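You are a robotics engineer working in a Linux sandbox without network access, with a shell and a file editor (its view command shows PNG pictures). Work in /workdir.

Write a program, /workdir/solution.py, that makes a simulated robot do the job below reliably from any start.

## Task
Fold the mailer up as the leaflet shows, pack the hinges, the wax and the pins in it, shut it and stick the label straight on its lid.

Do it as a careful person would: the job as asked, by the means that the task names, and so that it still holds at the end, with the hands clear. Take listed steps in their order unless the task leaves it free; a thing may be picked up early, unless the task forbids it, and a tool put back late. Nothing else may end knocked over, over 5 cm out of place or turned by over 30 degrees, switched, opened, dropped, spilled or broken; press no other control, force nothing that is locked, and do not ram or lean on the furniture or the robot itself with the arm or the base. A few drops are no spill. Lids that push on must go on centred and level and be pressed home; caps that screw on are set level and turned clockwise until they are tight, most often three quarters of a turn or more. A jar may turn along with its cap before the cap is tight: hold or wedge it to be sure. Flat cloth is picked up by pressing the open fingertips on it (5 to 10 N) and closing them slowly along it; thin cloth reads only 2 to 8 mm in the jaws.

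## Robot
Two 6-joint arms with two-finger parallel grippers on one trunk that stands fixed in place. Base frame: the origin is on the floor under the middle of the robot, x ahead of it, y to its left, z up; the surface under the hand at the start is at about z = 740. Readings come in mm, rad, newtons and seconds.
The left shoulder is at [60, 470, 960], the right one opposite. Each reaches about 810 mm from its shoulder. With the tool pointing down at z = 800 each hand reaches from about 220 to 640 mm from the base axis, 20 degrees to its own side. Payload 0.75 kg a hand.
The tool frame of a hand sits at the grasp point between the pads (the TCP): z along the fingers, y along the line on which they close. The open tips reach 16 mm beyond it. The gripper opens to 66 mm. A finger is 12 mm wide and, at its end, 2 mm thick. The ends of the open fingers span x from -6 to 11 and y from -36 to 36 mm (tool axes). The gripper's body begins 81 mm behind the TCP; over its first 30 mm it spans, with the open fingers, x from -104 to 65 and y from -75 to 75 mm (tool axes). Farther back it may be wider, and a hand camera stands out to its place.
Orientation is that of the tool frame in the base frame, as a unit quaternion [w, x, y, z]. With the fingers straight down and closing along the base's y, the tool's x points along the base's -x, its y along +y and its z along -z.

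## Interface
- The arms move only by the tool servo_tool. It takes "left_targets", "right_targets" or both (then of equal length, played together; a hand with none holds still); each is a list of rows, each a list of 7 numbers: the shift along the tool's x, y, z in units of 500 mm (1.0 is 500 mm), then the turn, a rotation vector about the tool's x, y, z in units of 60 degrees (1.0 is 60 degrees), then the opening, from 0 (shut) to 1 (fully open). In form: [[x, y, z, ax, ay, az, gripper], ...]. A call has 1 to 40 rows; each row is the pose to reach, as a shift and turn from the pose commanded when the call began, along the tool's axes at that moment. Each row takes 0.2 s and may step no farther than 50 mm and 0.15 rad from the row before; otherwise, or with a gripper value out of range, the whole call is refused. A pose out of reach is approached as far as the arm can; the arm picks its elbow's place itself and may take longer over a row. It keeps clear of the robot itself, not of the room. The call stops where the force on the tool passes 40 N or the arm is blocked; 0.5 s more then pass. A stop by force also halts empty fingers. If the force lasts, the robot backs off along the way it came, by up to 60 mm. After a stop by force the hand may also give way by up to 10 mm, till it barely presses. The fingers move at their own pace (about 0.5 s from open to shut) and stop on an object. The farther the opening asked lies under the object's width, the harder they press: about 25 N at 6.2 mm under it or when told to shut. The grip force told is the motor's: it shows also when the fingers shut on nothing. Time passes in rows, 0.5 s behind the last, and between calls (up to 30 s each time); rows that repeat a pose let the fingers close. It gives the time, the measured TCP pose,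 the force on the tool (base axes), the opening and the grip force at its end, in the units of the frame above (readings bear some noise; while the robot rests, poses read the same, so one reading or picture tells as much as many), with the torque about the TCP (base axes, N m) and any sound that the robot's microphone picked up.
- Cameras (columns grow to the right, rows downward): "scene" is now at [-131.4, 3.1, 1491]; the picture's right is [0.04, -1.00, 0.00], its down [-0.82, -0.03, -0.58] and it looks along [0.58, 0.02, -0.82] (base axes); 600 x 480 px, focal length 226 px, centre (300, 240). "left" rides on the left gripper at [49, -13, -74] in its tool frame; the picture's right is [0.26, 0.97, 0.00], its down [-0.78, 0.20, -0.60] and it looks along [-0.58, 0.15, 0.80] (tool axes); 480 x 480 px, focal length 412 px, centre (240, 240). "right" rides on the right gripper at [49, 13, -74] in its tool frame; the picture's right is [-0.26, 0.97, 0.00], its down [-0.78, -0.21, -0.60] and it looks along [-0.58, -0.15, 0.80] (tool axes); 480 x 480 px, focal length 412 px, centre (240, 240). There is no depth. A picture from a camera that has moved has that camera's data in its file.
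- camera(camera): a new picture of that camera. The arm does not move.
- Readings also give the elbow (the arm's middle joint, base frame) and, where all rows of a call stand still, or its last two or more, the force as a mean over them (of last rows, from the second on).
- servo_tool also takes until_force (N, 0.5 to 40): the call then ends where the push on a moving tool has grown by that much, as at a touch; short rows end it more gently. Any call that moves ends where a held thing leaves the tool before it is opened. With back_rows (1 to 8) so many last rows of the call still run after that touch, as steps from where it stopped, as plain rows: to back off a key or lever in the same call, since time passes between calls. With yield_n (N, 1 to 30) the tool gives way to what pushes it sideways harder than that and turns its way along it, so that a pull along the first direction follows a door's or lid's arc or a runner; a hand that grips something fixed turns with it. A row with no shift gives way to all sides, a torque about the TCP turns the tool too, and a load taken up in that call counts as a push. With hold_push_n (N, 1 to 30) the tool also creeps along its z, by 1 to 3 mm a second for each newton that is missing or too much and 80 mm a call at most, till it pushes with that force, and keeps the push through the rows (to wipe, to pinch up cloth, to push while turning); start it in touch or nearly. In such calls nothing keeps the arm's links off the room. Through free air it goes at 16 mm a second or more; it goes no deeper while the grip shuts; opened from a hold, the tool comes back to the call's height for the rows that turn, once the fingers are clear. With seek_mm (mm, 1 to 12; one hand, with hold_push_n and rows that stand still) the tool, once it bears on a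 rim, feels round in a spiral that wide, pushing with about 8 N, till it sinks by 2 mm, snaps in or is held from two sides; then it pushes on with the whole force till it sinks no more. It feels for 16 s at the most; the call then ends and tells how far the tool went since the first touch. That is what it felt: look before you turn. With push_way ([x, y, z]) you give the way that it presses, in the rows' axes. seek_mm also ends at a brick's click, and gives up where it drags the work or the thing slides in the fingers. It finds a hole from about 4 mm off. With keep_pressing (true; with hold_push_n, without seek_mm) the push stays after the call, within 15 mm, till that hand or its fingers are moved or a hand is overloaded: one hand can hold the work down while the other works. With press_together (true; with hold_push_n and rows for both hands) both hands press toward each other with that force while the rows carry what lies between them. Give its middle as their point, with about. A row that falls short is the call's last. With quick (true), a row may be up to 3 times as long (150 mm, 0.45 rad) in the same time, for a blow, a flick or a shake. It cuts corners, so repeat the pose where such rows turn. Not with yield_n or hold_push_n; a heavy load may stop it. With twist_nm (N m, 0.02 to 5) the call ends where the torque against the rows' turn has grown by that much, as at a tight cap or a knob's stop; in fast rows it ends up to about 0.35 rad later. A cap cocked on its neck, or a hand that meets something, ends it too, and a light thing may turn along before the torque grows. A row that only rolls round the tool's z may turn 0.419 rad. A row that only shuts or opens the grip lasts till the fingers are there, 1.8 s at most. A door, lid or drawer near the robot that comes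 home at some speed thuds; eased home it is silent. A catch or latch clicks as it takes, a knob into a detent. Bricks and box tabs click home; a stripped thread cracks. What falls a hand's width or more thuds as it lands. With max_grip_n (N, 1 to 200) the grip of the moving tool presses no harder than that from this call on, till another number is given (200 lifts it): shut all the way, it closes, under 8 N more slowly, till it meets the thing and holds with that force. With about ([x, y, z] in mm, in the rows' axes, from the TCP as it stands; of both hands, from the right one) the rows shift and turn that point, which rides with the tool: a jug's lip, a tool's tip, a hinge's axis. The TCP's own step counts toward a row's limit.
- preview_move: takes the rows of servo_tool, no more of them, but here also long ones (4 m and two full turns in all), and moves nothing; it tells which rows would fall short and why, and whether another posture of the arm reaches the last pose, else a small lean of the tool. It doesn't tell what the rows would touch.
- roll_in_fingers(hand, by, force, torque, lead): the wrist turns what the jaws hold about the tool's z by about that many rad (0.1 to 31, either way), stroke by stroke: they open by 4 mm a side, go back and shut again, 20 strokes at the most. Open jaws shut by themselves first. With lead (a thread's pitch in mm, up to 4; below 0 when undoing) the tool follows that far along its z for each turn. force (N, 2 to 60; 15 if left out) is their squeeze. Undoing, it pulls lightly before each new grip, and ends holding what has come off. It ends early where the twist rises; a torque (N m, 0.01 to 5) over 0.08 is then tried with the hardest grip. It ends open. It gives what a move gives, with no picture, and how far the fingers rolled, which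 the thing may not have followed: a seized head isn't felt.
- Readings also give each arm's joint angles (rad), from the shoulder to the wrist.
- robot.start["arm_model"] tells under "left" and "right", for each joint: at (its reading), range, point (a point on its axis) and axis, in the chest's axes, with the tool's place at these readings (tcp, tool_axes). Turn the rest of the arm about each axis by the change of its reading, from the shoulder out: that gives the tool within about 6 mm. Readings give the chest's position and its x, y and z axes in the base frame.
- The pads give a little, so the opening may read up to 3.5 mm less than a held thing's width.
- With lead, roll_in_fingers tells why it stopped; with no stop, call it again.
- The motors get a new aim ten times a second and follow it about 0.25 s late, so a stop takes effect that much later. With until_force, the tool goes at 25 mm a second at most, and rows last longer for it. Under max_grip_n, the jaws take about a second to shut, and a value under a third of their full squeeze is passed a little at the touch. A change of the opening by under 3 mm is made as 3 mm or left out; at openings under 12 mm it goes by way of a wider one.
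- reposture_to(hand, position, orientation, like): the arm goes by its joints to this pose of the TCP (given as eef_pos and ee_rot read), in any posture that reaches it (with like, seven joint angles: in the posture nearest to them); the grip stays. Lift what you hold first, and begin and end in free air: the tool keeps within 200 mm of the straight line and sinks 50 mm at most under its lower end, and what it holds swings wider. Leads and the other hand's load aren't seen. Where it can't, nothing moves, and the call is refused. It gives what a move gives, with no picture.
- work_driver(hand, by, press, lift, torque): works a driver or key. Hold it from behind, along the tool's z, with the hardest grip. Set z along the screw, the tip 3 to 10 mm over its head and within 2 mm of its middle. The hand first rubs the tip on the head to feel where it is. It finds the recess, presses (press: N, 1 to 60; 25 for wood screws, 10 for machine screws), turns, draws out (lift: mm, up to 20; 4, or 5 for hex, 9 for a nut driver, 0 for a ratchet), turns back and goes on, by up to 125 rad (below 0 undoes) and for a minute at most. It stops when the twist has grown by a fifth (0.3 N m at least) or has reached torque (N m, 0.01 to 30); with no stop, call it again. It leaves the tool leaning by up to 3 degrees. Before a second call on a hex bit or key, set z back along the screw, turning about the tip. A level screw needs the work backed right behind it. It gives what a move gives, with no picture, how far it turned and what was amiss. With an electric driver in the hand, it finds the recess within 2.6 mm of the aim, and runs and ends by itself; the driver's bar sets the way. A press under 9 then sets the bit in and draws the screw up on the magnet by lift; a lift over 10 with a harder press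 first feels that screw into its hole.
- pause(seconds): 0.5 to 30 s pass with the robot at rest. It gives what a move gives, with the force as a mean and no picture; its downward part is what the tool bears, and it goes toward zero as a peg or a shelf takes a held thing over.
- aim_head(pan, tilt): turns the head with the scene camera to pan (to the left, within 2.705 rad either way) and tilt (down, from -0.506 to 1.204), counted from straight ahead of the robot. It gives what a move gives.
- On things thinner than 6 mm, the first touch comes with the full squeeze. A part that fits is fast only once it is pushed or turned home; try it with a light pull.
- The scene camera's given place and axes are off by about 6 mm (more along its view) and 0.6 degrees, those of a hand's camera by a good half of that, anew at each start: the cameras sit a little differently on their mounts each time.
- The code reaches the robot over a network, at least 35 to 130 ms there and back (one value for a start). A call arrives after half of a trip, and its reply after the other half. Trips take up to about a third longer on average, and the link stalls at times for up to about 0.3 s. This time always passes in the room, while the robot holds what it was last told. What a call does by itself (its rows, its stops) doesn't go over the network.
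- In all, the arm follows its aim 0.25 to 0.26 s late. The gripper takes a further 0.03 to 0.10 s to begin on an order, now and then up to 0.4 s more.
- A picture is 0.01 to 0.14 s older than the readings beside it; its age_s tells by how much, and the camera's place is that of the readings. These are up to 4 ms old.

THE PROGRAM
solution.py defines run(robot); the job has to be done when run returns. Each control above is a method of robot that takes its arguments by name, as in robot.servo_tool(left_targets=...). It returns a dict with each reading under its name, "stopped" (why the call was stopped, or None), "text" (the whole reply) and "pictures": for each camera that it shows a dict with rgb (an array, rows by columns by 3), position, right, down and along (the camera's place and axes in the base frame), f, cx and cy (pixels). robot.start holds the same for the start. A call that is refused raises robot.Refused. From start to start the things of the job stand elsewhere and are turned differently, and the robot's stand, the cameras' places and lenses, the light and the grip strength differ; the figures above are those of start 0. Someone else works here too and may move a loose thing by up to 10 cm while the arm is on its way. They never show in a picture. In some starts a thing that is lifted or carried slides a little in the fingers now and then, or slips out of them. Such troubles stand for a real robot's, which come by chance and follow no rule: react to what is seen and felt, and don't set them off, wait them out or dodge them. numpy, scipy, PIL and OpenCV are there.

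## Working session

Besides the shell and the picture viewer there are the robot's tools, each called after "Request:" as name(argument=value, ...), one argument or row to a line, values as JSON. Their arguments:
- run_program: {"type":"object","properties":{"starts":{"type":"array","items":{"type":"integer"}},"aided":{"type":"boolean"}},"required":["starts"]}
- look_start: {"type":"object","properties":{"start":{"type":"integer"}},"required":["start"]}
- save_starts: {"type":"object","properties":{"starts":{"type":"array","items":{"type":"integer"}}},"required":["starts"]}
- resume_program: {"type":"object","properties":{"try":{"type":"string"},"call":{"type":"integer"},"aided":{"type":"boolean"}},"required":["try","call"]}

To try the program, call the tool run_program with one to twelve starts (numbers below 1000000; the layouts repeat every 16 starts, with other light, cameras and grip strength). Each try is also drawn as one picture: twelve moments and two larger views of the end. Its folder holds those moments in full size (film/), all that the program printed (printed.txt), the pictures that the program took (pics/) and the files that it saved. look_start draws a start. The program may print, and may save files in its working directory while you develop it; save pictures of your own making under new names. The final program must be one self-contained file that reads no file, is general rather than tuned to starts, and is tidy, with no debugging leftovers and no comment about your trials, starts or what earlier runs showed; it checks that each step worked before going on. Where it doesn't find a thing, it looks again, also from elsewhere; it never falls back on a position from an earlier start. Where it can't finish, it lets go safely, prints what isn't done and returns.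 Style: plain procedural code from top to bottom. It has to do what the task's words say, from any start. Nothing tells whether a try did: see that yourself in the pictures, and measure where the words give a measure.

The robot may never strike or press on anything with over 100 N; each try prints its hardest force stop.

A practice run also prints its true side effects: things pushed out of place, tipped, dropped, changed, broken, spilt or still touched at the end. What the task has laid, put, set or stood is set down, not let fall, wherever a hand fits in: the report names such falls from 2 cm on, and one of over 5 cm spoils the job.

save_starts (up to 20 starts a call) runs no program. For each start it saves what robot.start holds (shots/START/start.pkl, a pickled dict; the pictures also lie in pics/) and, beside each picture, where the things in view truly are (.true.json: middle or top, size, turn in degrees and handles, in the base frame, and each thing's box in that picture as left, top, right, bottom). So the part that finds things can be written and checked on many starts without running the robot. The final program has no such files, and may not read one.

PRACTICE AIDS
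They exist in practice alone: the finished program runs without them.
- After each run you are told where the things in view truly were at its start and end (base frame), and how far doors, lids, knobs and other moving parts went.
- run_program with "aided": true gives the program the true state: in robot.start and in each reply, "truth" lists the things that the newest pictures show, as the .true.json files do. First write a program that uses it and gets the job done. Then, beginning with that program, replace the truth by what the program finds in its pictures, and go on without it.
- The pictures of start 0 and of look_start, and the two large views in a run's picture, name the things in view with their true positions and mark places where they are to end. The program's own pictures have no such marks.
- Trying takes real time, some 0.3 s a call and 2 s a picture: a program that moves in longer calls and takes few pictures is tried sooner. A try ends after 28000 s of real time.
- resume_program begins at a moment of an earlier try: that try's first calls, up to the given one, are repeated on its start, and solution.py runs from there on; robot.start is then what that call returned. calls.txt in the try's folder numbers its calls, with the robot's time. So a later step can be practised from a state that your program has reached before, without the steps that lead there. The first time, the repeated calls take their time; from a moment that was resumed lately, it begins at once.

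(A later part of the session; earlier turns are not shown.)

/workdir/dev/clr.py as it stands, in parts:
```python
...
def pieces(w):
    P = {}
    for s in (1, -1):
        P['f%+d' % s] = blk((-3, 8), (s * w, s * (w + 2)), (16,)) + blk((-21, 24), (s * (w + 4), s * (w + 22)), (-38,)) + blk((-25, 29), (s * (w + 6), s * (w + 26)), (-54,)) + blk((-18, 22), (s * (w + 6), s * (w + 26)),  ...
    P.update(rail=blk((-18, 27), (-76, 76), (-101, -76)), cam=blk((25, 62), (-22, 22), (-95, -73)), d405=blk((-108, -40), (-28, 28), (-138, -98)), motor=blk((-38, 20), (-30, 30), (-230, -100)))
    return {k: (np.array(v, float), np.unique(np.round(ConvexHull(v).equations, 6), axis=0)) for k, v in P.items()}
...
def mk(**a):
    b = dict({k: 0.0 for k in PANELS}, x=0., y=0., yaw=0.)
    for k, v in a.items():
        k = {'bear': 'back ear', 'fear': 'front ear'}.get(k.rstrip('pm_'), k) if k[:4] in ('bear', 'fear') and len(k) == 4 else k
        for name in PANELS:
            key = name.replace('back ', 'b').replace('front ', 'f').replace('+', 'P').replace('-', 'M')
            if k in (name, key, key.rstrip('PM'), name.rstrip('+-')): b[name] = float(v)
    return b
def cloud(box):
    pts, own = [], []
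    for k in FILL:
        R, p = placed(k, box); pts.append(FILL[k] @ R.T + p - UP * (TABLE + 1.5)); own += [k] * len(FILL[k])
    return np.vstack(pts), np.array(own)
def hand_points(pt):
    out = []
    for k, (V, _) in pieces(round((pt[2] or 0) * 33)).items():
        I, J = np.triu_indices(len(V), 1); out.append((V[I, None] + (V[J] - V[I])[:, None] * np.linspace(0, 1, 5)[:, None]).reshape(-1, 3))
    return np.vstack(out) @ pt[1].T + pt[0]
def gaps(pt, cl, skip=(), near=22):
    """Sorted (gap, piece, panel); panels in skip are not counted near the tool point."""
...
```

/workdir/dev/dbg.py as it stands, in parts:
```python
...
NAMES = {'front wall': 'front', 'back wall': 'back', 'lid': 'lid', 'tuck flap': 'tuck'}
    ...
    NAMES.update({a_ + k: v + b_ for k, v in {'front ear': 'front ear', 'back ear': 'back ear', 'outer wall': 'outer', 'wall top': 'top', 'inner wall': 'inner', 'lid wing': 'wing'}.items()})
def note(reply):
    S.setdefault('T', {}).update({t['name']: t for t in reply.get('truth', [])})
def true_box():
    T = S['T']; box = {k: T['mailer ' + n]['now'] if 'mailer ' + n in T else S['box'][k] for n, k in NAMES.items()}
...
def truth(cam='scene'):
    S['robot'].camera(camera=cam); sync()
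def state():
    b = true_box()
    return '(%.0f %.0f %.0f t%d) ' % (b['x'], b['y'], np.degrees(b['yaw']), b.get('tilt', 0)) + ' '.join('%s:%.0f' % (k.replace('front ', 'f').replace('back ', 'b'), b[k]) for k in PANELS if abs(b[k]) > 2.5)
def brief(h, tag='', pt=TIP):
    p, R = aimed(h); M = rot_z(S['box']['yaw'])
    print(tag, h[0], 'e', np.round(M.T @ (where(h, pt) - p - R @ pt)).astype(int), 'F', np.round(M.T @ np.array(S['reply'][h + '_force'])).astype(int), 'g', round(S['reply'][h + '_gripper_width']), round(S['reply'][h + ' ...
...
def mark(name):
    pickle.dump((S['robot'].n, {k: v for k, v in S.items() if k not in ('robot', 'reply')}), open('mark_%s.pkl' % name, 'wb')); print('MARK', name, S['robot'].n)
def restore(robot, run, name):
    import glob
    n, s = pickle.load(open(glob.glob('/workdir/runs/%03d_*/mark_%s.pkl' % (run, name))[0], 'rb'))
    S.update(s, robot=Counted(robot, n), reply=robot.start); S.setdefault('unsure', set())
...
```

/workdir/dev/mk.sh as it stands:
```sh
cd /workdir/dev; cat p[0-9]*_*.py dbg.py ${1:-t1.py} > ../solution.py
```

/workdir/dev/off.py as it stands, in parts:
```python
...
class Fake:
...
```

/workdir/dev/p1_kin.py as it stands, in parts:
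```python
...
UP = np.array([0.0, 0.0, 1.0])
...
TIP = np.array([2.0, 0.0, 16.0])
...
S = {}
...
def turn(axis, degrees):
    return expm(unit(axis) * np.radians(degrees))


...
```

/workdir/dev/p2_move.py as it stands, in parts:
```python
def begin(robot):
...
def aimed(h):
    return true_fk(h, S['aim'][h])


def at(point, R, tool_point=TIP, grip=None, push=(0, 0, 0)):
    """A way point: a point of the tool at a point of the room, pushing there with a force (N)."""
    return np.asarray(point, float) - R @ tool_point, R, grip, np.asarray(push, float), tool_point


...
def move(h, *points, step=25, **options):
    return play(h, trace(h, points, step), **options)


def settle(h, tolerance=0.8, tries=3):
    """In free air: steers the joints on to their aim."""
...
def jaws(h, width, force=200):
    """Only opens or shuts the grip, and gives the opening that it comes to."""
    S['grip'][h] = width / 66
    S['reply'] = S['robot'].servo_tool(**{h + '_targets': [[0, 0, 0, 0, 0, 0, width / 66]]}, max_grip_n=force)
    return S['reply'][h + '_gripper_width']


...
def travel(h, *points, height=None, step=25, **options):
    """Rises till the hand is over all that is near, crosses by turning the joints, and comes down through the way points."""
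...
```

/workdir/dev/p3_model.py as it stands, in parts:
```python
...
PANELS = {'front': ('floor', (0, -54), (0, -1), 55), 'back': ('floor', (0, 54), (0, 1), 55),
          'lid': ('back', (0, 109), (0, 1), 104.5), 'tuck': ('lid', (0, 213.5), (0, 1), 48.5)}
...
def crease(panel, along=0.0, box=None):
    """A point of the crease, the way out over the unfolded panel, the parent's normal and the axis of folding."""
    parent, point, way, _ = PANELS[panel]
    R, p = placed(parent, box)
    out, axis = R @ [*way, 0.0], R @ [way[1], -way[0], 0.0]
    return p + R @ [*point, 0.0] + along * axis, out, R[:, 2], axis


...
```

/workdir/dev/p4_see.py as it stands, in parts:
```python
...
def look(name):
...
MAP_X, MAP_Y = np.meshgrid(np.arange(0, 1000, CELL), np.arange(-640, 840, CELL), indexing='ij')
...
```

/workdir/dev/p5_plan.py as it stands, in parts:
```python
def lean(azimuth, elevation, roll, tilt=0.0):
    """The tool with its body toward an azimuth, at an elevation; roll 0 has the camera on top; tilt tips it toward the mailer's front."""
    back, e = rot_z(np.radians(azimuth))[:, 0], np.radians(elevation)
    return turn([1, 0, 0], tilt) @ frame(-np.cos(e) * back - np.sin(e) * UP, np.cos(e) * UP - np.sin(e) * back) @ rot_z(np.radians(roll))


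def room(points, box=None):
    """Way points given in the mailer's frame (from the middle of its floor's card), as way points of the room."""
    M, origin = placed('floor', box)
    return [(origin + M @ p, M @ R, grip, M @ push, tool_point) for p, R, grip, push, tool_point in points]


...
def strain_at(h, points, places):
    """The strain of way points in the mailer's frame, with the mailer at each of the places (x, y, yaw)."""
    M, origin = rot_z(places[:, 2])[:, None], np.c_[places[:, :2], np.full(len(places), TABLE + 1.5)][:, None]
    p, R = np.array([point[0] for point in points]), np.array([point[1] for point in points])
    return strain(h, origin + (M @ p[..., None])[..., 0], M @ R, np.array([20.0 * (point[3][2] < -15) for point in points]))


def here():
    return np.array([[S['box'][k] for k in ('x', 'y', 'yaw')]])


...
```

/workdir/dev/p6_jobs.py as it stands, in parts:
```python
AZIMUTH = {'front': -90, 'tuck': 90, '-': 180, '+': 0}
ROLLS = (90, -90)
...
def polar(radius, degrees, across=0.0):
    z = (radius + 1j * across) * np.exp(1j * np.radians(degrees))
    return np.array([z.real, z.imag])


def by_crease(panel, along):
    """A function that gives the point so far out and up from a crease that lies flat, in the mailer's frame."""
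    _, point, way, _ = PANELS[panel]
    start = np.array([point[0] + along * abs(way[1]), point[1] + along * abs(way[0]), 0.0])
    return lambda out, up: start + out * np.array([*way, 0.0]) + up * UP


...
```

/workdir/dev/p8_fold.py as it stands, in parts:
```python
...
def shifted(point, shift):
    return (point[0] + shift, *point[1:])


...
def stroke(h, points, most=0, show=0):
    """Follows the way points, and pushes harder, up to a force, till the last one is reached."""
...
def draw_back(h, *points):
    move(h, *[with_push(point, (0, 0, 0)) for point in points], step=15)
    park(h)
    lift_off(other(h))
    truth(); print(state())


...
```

View /workdir/runs/053_start7/film.png

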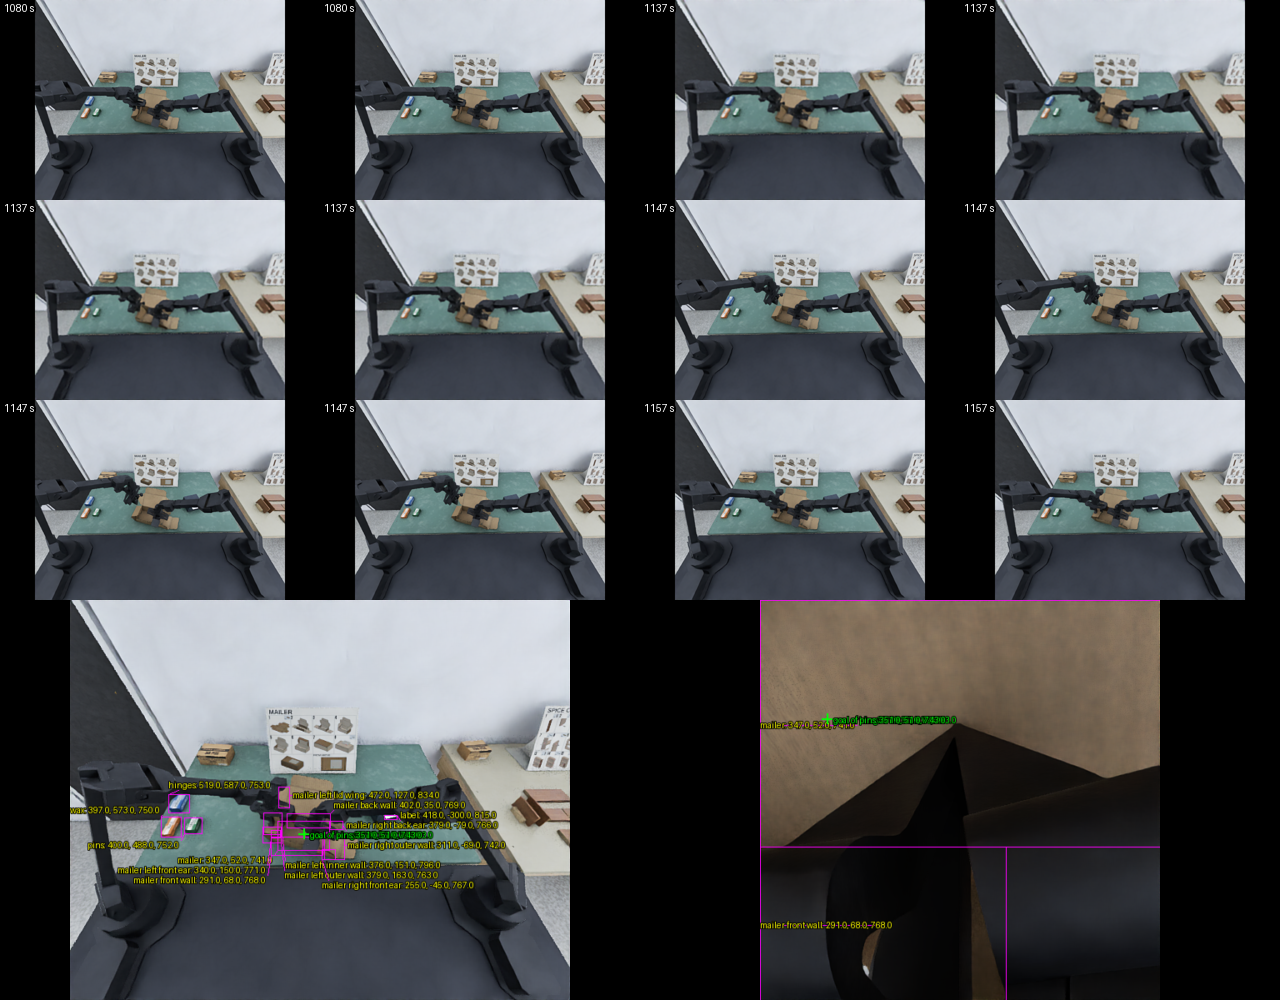

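```bash
cd /workdir; cat > dev/t1.py <<'EOF'
def straddles(end, stages, tilt=10):
    point, ways = by_crease('outer' + end, 0), []
    stages = np.array(stages, float)
    stages = np.vstack([stages[:1]] + [np.linspace(a, b, 5)[1:] for a, b in zip(stages, stages[1:])])
    for roll in ROLLS:
        ways.append([])
        for outer, top, inner, low, reach, force in stages:
            a = polar(low, outer, -2.5)
            b = polar(55, outer) + polar(7, outer + top) + polar(reach, outer + top + inner, -2.5)
            R = lean(AZIMUTH[end], np.degrees(np.arctan2(a[0] - b[0], b[1] - a[1])), roll, tilt)
            ways[-1].append(at(point(*(a + b) / 2), R, grip=min(np.linalg.norm(a - b), 66) / 66, push=-force * UP))
    return ways


def run(robot):
    restore(robot, 52, 'topped')
    h, box = 'left', S['box']
    truth(); print(state())
    ways = straddles('-', [(40, 35, 40, 45, 40, 0), (70, 45, 52, 45, 40, 0), (90, 46, 58, 45, 40, 0), (90, 56, 80, 35, 40, 2), (90, 66, 100, 22, 40, 2), (90, 72, 104, 22, 36, 2)])
    way = room(min(ways, key=lambda w: strain_at(h, w, here())[0]))
    travel(h, shifted(way[0], -30 * way[0][1][:, 2]), way[0]); settle(h)
    for k in range(5):
        stroke(h, way[1 + 4 * k:5 + 4 * k])
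    mark('again')
    p, R = aimed(h); out = crease('outer-')[1]
    print(jaws(h, 0, 8)); truth(); brief(h, 'squeezed 8')
    print(jaws(h, 0)); truth(); brief(h, 'squeezed')
    for a in (5, 10, 16):
        move(h, at(p + R @ TIP, turn(crease('outer-')[3], a) @ R, TIP, push=-8 * UP)); truth(); brief(h, 'turned')
    look(h)
    jaws(h, 22); truth(); brief(h, 'open')
    draw_back(h, at(p + 60 * UP, R, np.zeros(3)))
EOF
sh dev/mk.sh
```

```text
(no output)
```

Request:
resume_program(
  try="052_start7",
  call=466,
  aided=true,
)

```text
start 7: the program crashed; ended at 1160 s after 4 calls; force stops 1, the hardest at 44 N; side effects: parcel is still touched; picture: runs/054_start7/film.png
truly, at the start (base frame, mm): mailer middle [365.0, 29.0, 741.0], turned -107.0 degrees; hinges middle [320.0, 397.0, 753.0], turned -41.0 degrees; mailer inside top [369.0, 28.0, 743.0], turned -107.0 degrees; wax middle [482.0, 465.0, 750.0], turned -83.0 degrees; pins middle [619.0, 186.0, 752.0], turned 80.0 degrees; label middle [417.0, -301.0, 815.0], turned -75.0 degrees; mailer left inner wall middle [420.0, 207.0, 741.0], turned to 0.0 degrees (shut 90.0, open 0.0); mailer left wall top middle [411.0, 179.0, 741.0], turned to 0.0 degrees (shut 90.0, open 0.0); mailer left front ear middle [324.0, 166.0, 741.0], turned to -0.0 degrees (shut 90.0, open 0.0); mailer left outer wall middle [402.0, 149.0, 741.0], turned to -0.0 degrees (shut 90.0, open 0.0); mailer right front ear middle [253.0, -61.0, 741.0], turned to -0.0 degrees (shut 90.0, open 0.0); mailer right outer wall middle [327.0, -92.0, 741.0], turned to -0.0 degrees (shut 90.0, open 0.0); mailer front wall middle [287.0, 53.0, 741.0], turned to 0.0 degrees (shut 90.0, open 0.0); mailer right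 wall top middle [318.0, -121.0, 741.0], turned to 0.0 degrees (shut 90.0, open 0.0); mailer left back ear middle [477.0, 118.0, 741.0], turned to 0.0 degrees (shut 90.0, open 0.0); mailer right inner wall middle [309.0, -150.0, 741.0], turned to 0.0 degrees (shut 90.0, open 0.0)
truly, at the end (base frame, mm): mailer middle [346.0, 52.0, 741.0], turned -106.0 degrees; hinges middle [519.0, 587.0, 753.0], turned 0.0 degrees; mailer inside top [350.0, 51.0, 743.0], turned -106.0 degrees; wax middle [397.0, 573.0, 750.0], turned -1.0 degrees; pins middle [400.0, 488.0, 752.0], turned 180.0 degrees; label middle [418.0, -300.0, 815.0], turned -75.0 degrees; mailer left wall top middle [382.0, 180.0, 788.0], turned to 44.6 degrees (shut 90.0, open 0.0); mailer front wall middle [290.0, 68.0, 768.0], turned to 81.4 degrees (shut 90.0, open 0.0); mailer left inner wall middle [376.0, 156.0, 803.0], turned to 59.2 degrees (shut 90.0, open 0.0); mailer left outer wall middle [378.0, 164.0, 763.0], turned to 51.3 degrees (shut 90.0, open 0.0); mailer back wall middle [402.0, 36.0, 769.0], turned to 81.4 degrees (shut 90.0, open 0.0); mailer left back ear middle [406.0, 135.0, 771.0], turned to 87.6 degrees (shut 90.0, open 0.0); mailer right outer wall middle [312.0, -69.0, 742.0], turned to 0.1 degrees (shut 90.0, open 0.0); mailer right front ear middle [255.0, -45.0, 767.0], turned to -7.1 degrees (shut 90.0, open 0.0); mailer left front ear middle [339.0, 154.0, 771.0], turned to 87.6 degrees (shut 90.0, open 0.0); mailer right back ear middle [379.0, -78.0, 766.0], turned to -24.3 degrees (shut 90.0, open 0.0)
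truly, parts that move: mailer left inner wall turns from 90 (shut) to 0 (open) degrees: 0 at the start, 0 to 59.2 on the way, 59.2 at the end; mailer left wall top turns from 90 (shut) to 0 (open) degrees: 0 at the start, 0 to 44.6 on the way, 44.6 at the end; mailer left front ear turns from 90 (shut) to 0 (open) degrees: -0 at the start, -0 to 87.7 on the way, 87.6 at the end; mailer left outer wall turns from 90 (shut) to 0 (open) degrees: -0 at the start, -0 to 51.3 on the way, 51.3 at the end; mailer right front ear turns from 90 (shut) to 0 (open) degrees: -0 at the start, -7.1 to -0 on the way, -7.1 at the end; mailer right outer wall turns from 90 (shut) to 0 (open) degrees: -0 at the start, -0 to 0.1 on the way, 0.1 at the end; mailer front wall turns from 90 (shut) to 0 (open) degrees: 0 at the start, 0 to 81.4 on the way, 81.4 at the end; mailer right wall top turns from 90 (shut) to 0 (open) degrees: 0 at the start, 0 to 0.4 on the way, 0.4 at the end
(346 52 -106 t0) front:81 back:81 lid:-36 tuck:20 fear-:88 bear-:89 outer-:87 top-:45 inner-:59 fear+:-7 bear+:-24 inner+:20
STOP stopped in row 1 (left hand): the force on the tool passed its limit at 44 N (the readings are from after the stop); the commanded pose is now the measured one []
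Traceback (most recent call last):
  File "solution.py", line 1166, in run
    travel(h, shifted(way[0], -30 * way[0][1][:, 2]), way[0]); settle(h)
                                                               ~~~~~~^^^
  File "solution.py", line 233, in settle
    play(h, [(goal, S['grip'][h], np.zeros(3), np.zeros(6))])
    ~~~~^^^^^^^^^^^^^^^^^^^^^^^^^^^^^^^^^^^^^^^^^^^^^^^^^^^^^
  File "solution.py", line 203, in play
    return halted(h, reply)
  File "solution.py", line 215, in halted
    raise Bumped(reply['stopped'])
<run_path>.Bumped: stopped in row 1 (left hand): the force on the tool passed its limit at 44 N (the readings are from after the stop); the commanded pose is now the measured one
```

```bash
cd /workdir; sed -i 's/(40, 35, 40, 45, 40, 0), (70/(50, 45, 52, 47, 42, 0), (70/; s/travel(h, shifted(way\[0\], -30 \* way\[0\]\[1\]\[:, 2\]), way\[0\]); settle(h)/travel(h, with_grip(shifted(way[0], -30 * way[0][1][:, 2]), 64), with_grip(way[0], 64)); settle(h); move(h, with_grip(way[0], 58), with_grip(way[0], 54))/' dev/t1.py; sh dev/mk.sh
python3 - <<'EOF'
import re
s=open('/workdir/dev/dbg.py').read()
s=s.replace("""def note(reply):
    S.setdefault('T', {}).update({t['name']: t for t in reply.get('truth', [])})""","""def note(reply):
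    S.setdefault('T', {}).update({t['name']: t for t in reply.get('truth', [])})
    if reply.get('truth'): S['fresh'] = {t['name'] for t in reply['truth']}""")
s=s.replace("""' '.join('%s:%.0f' % (k.replace('front ', 'f').replace('back ', 'b'), b[k]) for k in PANELS if abs(b[k]) > 2.5)""","""' '.join('%s%s%.0f' % (k.replace('front ', 'f').replace('back ', 'b'), ':' if k in [NAMES.get(n[7:]) for n in S.get('fresh', [])] else '?', b[k]) for k in PANELS if abs(b[k]) > 2.5)""")
open('/workdir/dev/dbg.py','w').write(s)
EOF
sh dev/mk.sh
```

```text
(no output)
```

Request:
resume_program(
  try="052_start7",
  call=466,
  aided=true,
)

```text
start 7: the program crashed; ended at 1173 s after 22 calls; force stops 1, the hardest at 40 N; side effects: parcel left side is still touched; parcel left inner is still touched; picture: runs/055_start7/film.png
truly, at the start (base frame, mm): mailer middle [365.0, 29.0, 741.0], turned -107.0 degrees; hinges middle [320.0, 397.0, 753.0], turned -41.0 degrees; mailer inside top [369.0, 28.0, 743.0], turned -107.0 degrees; wax middle [482.0, 465.0, 750.0], turned -83.0 degrees; pins middle [619.0, 186.0, 752.0], turned 80.0 degrees; label middle [417.0, -301.0, 815.0], turned -75.0 degrees; mailer left inner wall middle [420.0, 207.0, 741.0], turned to 0.0 degrees (shut 90.0, open 0.0); mailer left wall top middle [411.0, 179.0, 741.0], turned to 0.0 degrees (shut 90.0, open 0.0); mailer left front ear middle [324.0, 166.0, 741.0], turned to -0.0 degrees (shut 90.0, open 0.0); mailer left outer wall middle [402.0, 149.0, 741.0], turned to -0.0 degrees (shut 90.0, open 0.0); mailer right front ear middle [253.0, -61.0, 741.0], turned to -0.0 degrees (shut 90.0, open 0.0); mailer right outer wall middle [327.0, -92.0, 741.0],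 turned to -0.0 degrees (shut 90.0, open 0.0); mailer front wall middle [287.0, 53.0, 741.0], turned to 0.0 degrees (shut 90.0, open 0.0); mailer right wall top middle [318.0, -121.0, 741.0], turned to 0.0 degrees (shut 90.0, open 0.0); mailer left back ear middle [477.0, 118.0, 741.0], turned to 0.0 degrees (shut 90.0, open 0.0); mailer right inner wall middle [309.0, -150.0, 741.0], turned to 0.0 degrees (shut 90.0, open 0.0)
truly, at the end (base frame, mm): mailer middle [350.0, 54.0, 744.0], turned -107.0 degrees; hinges middle [519.0, 587.0, 753.0], turned 0.0 degrees; mailer inside top [354.0, 53.0, 745.0], turned -107.0 degrees; wax middle [397.0, 573.0, 750.0], turned -1.0 degrees; pins middle [400.0, 488.0, 752.0], turned 180.0 degrees; label middle [418.0, -300.0, 815.0], turned -75.0 degrees; mailer left inner wall middle [376.0, 141.0, 776.0], turned to 116.7 degrees (shut 90.0, open 0.0); mailer left outer wall middle [378.0, 147.0, 773.0], turned to 90.4 degrees (shut 90.0, open 0.0); mailer left wall top middle [377.0, 143.0, 802.0], turned to 63.1 degrees (shut 90.0, open 0.0); mailer left front ear middle [344.0, 154.0, 775.0], turned to 90.0 degrees (shut 90.0, open 0.0); mailer left back ear middle [410.0, 134.0, 775.0], turned to 90.0 degrees (shut 90.0, open 0.0); mailer front wall middle [295.0, 70.0, 771.0], turned to 81.7 degrees (shut 90.0, open 0.0); mailer back wall middle [406.0, 37.0, 771.0], turned to 81.8 degrees (shut 90.0, open 0.0); mailer right outer wall middle [314.0, -67.0, 742.0], turned to 1.2 degrees (shut 90.0, open 0.0); mailer right front ear middle [258.0, -43.0, 767.0], turned to -7.1 degrees (shut 90.0, open 0.0); mailer right back ear middle [381.0, -77.0, 766.0], turned to -24.3 degrees (shut 90.0, open 0.0)
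truly, parts that move: mailer left inner wall turns from 90 (shut) to 0 (open) degrees: 0 at the start, 0 to 116.7 on the way, 116.7 at the end; mailer left wall top turns from 90 (shut) to 0 (open) degrees: 0 at the start, 0 to 64.9 on the way, 63.1 at the end; mailer left front ear turns from 90 (shut) to 0 (open) degrees: -0 at the start, -0 to 90 on the way, 90 at the end; mailer left outer wall turns from 90 (shut) to 0 (open) degrees: -0 at the start, -0 to 90.4 on the way, 90.4 at the end; mailer right front ear turns from 90 (shut) to 0 (open) degrees: -0 at the start, -7.1 to -0 on the way, -7.1 at the end; mailer right outer wall turns from 90 (shut) to 0 (open) degrees: -0 at the start, -0 to 1.2 on the way, 1.2 at the end; mailer front wall turns from 90 (shut) to 0 (open) degrees: 0 at the start, 0 to 81.8 on the way, 81.7 at the end; mailer right wall top turns from 90 (shut) to 0 (open) degrees: 0 at the start, 0 to 0.4 on the way, 0.4 at the end
(346 52 -106 t0) front:81 back:81 lid?-36 tuck?20 fear-:88 bear-?89 outer-?87 top-:45 inner-:59 fear+:-7 bear+:-24 inner+?20
end 0.0 N l e [-3  0  1] F [-1  0 -4] g 50 0 (346 52 -106 t0) front:81 back:81 lid?-36 tuck?20 fear-:88 bear-:88 outer-:65 top-:45 inner-:59 fear+:-7 bear+?-24 inner+?20
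end 0.0 N l e [-5  0  0] F [-1 -4  1] g 47 0 (346 52 -106 t0) front:81 back:81 lid?-36 tuck?20 fear-:88 bear-:88 outer-:83 top-:45 inner-:66 fear+:-7 bear+?-24 inner+?20
end 2.0 N l e [-12   6   3] F [-8 -6  9] g 38 0 (346 52 -106 t0) front:82 back:82 lid?-36 tuck?20 fear-:89 bear-:89 outer-:87 top-:45 inner-:101 fear+:-7 bear+?-24 inner+?20
end 2.0 N l e [-9  5  2] F [1 7 0] g 22 0 (346 52 -106 t0) front:82 back:82 lid?-36 tuck?20 fear-:90 bear-:90 outer-:90 top-:65 inner-:113 fear+:-7 bear+:-24 inner+?20
end 2.0 N l e [-1 -3 -1] F [ 4  5 -3] g 13 0 (346 52 -106 t0) front:82 back:82 lid?-36 tuck?20 fear-:90 bear-:90 outer-:90 top-:64 inner-:112 fear+:-7 bear+:-24 inner+?20
MARK again 483
8.6
squeezed 8 l e [-1 -3 -1] F [4 6 1] g 9 10 (346 52 -106 t0) front:82 back:82 lid?-36 tuck?20 fear-:90 bear-:90 outer-:90 top-:65 inner-:115 fear+:-7 bear+:-24 inner+?20
8.6
squeezed l e [-1 -3 -1] F [5 5 0] g 9 10 (346 52 -106 t0) front:82 back:82 lid?-36 tuck?20 fear-:90 bear-:90 outer-:90 top-:65 inner-:115 fear+:-7 bear+:-24 inner+?20
STOP stopped in row 2 (right hand): the force on the tool passed its limit at 40 N (the readings are from after the stop) (hand on the other arm); the commanded pose is now the measured one []
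Traceback (most recent call last):
  File "solution.py", line 1175, in run
    move(h, at(p + R @ TIP, turn(crease('outer-')[3], a) @ R, TIP, push=-8 * UP)); truth(); brief(h, 'turned')
    ~~~~^^^^^^^^^^^^^^^^^^^^^^^^^^^^^^^^^^^^^^^^^^^^^^^^^^^^^^^^^^^^^^^^^^^^^^^^^
  File "solution.py", line 220, in move
    return play(h, trace(h, points, step), **options)
  File "solution.py", line 203, in play
    return halted(h, reply)
  File "solution.py", line 215, in halted
    raise Bumped(reply['stopped'])
<run_path>.Bumped: stopped in row 2 (right hand): the force on the tool passed its limit at 40 N (the readings are from after the stop) (hand on the other arm); the commanded pose is now the measured one
```

```bash
cd /workdir; cat > dev/c3.py <<'EOF'
exec(open('/workdir/dev/clr.py').read())
begin(Fake(7)); S['heights'] = np.zeros(MAP_X.shape, np.float32)
boxes = [mk(front=f, back=b, lid=l, tuck=20, fear=90, bear=90, outer=90, top=t, inner=180 - t) for f, b, l, t in ((80, 80, -36, 60), (88, 88, -32, 88))]
S['box'] = boxes[0]
cl = [cloud(b) for b in boxes]
def straddler(v, tilt, roll, z=24):
    return at([-94.5, v, z], lean(180, 90, roll, tilt), grip=11 / 66)
def presser(v, az, el, roll, over=9):
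    R = lean(az, el, roll)
    X = np.vstack([pieces(0)[k][0] for k in ('f+1', 'f-1')]); I, J = np.triu_indices(len(X), 1)
    P = ((X[I, None] + (X[J] - X[I])[:, None] * np.linspace(0, 1, 60)[:, None]).reshape(-1, 3) - TIP) @ R.T
    def low(u):
        m = np.abs(P[:, 0] - u) < 0.7
        return P[m][P[m, 2].argmin()]
    c = low(over); slope = np.degrees(np.arctan2(low(over + 6)[2] - low(over - 6)[2], 12))
    return at([-90.5, v, 57.5], R, TIP + R.T @ c, 0), slope
def wallgap(pt, skip):
    return min(g[0] for c in cl for g in gaps(pt, c) if not (g[1][0] == 'f' and g[2] in skip))
A = []
for v in range(-35, 36, 10):
    for tilt in range(-10, 56, 10):
        for roll in ROLLS:
            a = straddler(v, tilt, roll); g = wallgap(a, ('inner-', 'top-', 'outer-', 'front ear-', 'back ear-'))
            if g >= 6: A.append((g, v, tilt, roll, a))
B = []
for v in (-38, 38):
    for az in range(-75, 76, 15):
        for el in (30, 37, 44, 51):
            for roll in range(-180, 180, 45):
                b, slope = presser(v, az, el, roll)
                if not 3 < slope < 29: continue
                g = min(wallgap(b, ('inner-', 'top-', 'outer-', 'front ear-', 'back ear-', 'front', 'back')), 5 + wallgap(b, ('inner-', 'top-', 'outer-', 'front ear-', 'back ear-')))
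                if g >= 6: B.append((g, v, az, el, roll, round(slope), b))
print(len(A), len(B))
res = []
for b in B:
    X = hand_points(b[-1])
    for a in A:
        if (a[1] - b[1]) * np.sign(b[1]) > -30: continue
        g = gaps(a[-1], (X, np.array(['h'] * len(X))))
        g = min(x[0] for x in g if x[2] == 'h')
        if g > 8: res.append((min(g, a[0] + 6, b[0] + 4), g, a[:4], b[:6]))
res.sort(reverse=True)
pickle.dump(res, open('/workdir/dev/c3.pkl', 'wb'))
print(len(res))
for r in res[:50]: print(r)
EOF
time python3 dev/c3.py
```

```text
53 211
0
real	0m13.126s
user	0m12.740s
sys	0m0.375s
```

```bash
cd /workdir; sed -i "s/g = min(x\[0\] for x in g if x\[2\] == 'h')/g = min(x[0] for x in g if x[2] == 'h')/; s/if g > 8: res/if g > -5: res/" dev/c3.py; cat >> dev/c3.py <<'EOF'
print([a[:4] for a in A]); print([b[:6] for b in B][::4])
EOF
python3 dev/c3.py | cut -c1-2500
```

```text
53 211
132
(5, 5, (17, 5, 0, -90), (7, -38, -30, 30, -180, 12))
(5, 5, (11, 15, 0, -90), (20, -38, -45, 30, -180, 13))
(5, 5, (11, 15, 0, -90), (7, -38, -30, 30, -180, 12))
(4, 4, (10, -5, -10, -90), (18, -38, -45, 30, 135, 5))
(4, 4, (9, 15, 10, 90), (22, -38, -45, 30, 90, 9))
(3, 3, (23, -5, 0, -90), (7, -38, -30, 30, -180, 12))
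(3, 3, (11, 15, 0, -90), (19, -38, -15, 37, 135, 9))
(3, 3, (10, -5, -10, -90), (27, -38, -60, 30, 135, 8))
(3, 3, (10, -5, -10, -90), (20, -38, -45, 30, -180, 13))
(3, 3, (10, -5, -10, -90), (7, -38, -30, 30, -180, 12))
(3, 3, (9, 15, 10, 90), (12, -38, -30, 30, -90, 9))
(2, 2, (11, 15, 0, -90), (21, -38, -60, 30, -180, 16))
(2, 2, (10, -5, -10, -90), (19, -38, -15, 37, 135, 9))
(2, 2, (9, 15, 10, 90), (40, -38, -75, 30, 90, 13))
(2, 2, (9, 15, 10, 90), (24, -38, -45, 30, -90, 9))
(1, 1, (24, 15, 10, -90), (12, -38, -30, 30, -90, 9))
(1, 1, (24, 15, 10, -90), (9, -38, -30, 30, 90, 9))
(1, 1, (18, 25, 10, -90), (11, -38, -15, 30, -135, 5))
(1, 1, (17, 5, 0, -90), (12, -38, -30, 37, 135, 9))
(1, 1, (14, 35, 20, 90), (12, -38, -30, 30, -90, 9))
(1, 1, (12, 35, 10, -90), (11, -38, -15, 30, -135, 5))
(1, 1, (11, 15, 0, -90), (27, -38, -60, 30, 135, 8))
(1, 1, (11, 15, 0, -90), (12, -38, -30, 37, 135, 9))
(1, 1, (9, 15, 10, 90), (40, -38, -75, 30, -90, 13))
(1, 1, (9, 15, 10, 90), (22, -38, -60, 30, 90, 10))
(1, 1, (9, 15, 10, 90), (9, -38, -30, 30, 90, 9))
(0, 0, (29, 5, 10, -90), (9, -38, -30, 30, 90, 9))
(0, 0, (29, 5, 10, -90), (7, -38, -30, 30, -180, 12))
(0, 0, (18, 25, 10, -90), (12, -38, -30, 30, -90, 9))
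(0, 0, (17, 5, 0, -90), (11, -38, -15, 30, -135, 5))
(0, 0, (14, 35, 20, 90), (9, -38, -30, 30, 90, 9))
(0, 0, (11, 15, 0, -90), (18, -38, -45, 30, 135, 5))
(0, 0, (11, 15, 0, -90), (11, -38, -15, 30, -135, 5))
(0, 0, (10, -5, -10, -90), (12, -38, -30, 37, 135, 9))
(0, 0, (10, -5, -10, -90), (11, -38, -15, 30, -135, 5))
(0, 0, (9, 15, 10, 90), (26, -38, -60, 30, -90, 10))
(0, 0, (9, 15, 10, 90), (24, -38, -45, 30, 0, 12))
(0, 0, (9, 15, 10, 90), (7, -38, -30, 30, -180, 12))
(-1, -1, (35, -5, 30, -90), (9, 38, -15, 44, 135, 14))
(-1, -1, (35, -5, 30, -90), (6, 38, -15, 37, 90, 16))
(-1, -1, (25, 35, 20, -90), (11, -38, -15, 30, -135, 5))
(-1, -1, (24, 15, 10, -90), (7, -38, -30, 30, -180, 12))
(-1, -1, (18, 25, 10, -90), (9, -38, -30, 30, 90, 9))
(-1, -1, (18, 25, 10, -90), (7, -38, -30, 30, -180, 12))
(-1, -1, (17, 5, 0, -90), (10, -38, -30, 37, -180, 17))
(-1, -1, (14, 35, 20, 90), (40, -38, -75, 30, 90, 13))
(-1, -1, (14, 35, 20, 90), (24, -38, -45, 30, -90, 9))
(-1, -1, (14, 35, 20, 90), (22, -38, -45, 30, 90, 9))
(-1, -1, (12, 35, 10, -90), (12, -38, -30, 30, -90, 9))
(-1, -1, (12, 35, 10, -90), (9, -38, -30, 30, 90, 9))
[(29, -35, -10, -90), (21, -35, 0, 90), (40, -35, 0, -90), (23, -25, -10, -90), (15, -25, 0, 90), (34, -25, 0, -90), (34, -25, 10, 90), (47, -25, 10, -90), (16, -15, -10, -90), (9, -15, 0, 90), (29, -15, 0, -90), (28, -15, 10, 90), (41, -15, 10, -90), (43, -15, 20, 90), (44, -15, 20, -90), (10, -5, -10, -90), (23, -5, 0, -90), (22, -5, 10, 90), (35, -5, 10, -90), (39, -5, 20, 90), (42, -5, 20, -90), (32, -5, 30, 90), (35, -5, 30, -90), (17, 5, 0, -90), (17, 5, 10, 90), (29, 5, 10, -90), (35, 5, 20, 90), (39, 5, 20, -90), (27, 5, 30, 90), (30, 5, 30, -90), (11, 15, 0, -90), (9, 15, 10, 90), (24, 15, 10, -90), (29, 15, 20, 90), (36, 15, 20, -90), (22,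 15, 30, 90), (28, 15, 30, -90), (14, 15, 40, 90), (19, 15, 40, -90), (18, 25, 10, -90), (21, 25, 20, 90), (31, 25, 20, -90), (17, 25, 30, 90), (25, 25, 30, -90), (7, 25, 40, 90), (15, 25, 40, -90), (9, 25, 50, -90), (12, 35, 10, -90), (14, 35, 20, 90), (25, 35, 20, -90), (12, 35, 30, 90), (25, 35, 30, -90), (16, 35, 40, -90)]
[(35, -38, -75, 30, -180, 21), (23, -38, -75, 30, 0, 19), (52, -38, -75, 37, -90, 23), (12, -38, -60, 30, -135, 9), (13, -38, -60, 30, 45, 7), (18, -38, -60, 37, -135, 22), (18, -38, -60, 37, 45, 19), (42, -38, -60, 44, -90, 25), (20, -38, -45, 30, -180, 13), (18, -38, -45, 30, 135, 5), (11, -38, -45, 37, -45, 14), (25, -38, -45, 37, 135, 12), (20, -38, -45, 44, -45, 22), (30, -38, -45, 44, 135, 19), (36, -38, -45, 51, 135, 27), (9, -38, -30, 30, 90, 9), (10, -38, -30, 37, 90, 14), (15, -38, -30, 44, -90, 21), (13, -38, -30, 44, 90, 21), (19, -38, -30, 51, -90, 26), (17, -38, -30, 51, 90, 26), (12, -38, -15, 30, 135, 5), (21, -38, -15, 37, 45, 11), (6, -38, -15, 44, -90, 23), (26, -38, -15, 44, 135, 14), (30, -38, -15, 51, -45, 21), (31, -38, -15, 51, 135, 18), (11, -38, 0, 37, 45, 11), (6, -38, 0, 44, -90, 24), (15, -38, 0, 44, 135, 16), (15, -38, 0, 51, 0, 29), (10, -38, 15, 30, -135, 5), (19, -38, 15, 37, 90, 17), (7, -38, 15, 44, 45, 16), (22, -38, 15, 51, -135, 18), (25, -38, 15, 51, 90, 28), (6, -38, 30, 37, 45, 11), (12, -38, 30, 44, 45, 17), (18, -38, 30, 51, -135, 20), (10, -38, 45, 37, 135, 15), (9, -38, 45, 51, 45, 28), (7, 38, -60, 37, 0, 21), (7, 38, -60, 44, 90, 23), (11, 38, -45, 37, 45, 14), (11, 38, -45, 44, -45, 22), (16, 38, -45, 51, -90, 26), (9, 38, -30, 30, -180, 12), (6, 38, -30, 37, -90, 16), (13, 38, -30, 44, -180, 22), (10, 38, -30, 44, 45, 20), (8, 38, -30, 51, -90, 26), (17, 38, -30, 51, 90, 26), (9, 38, -15, 44, 135, 14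)]
```

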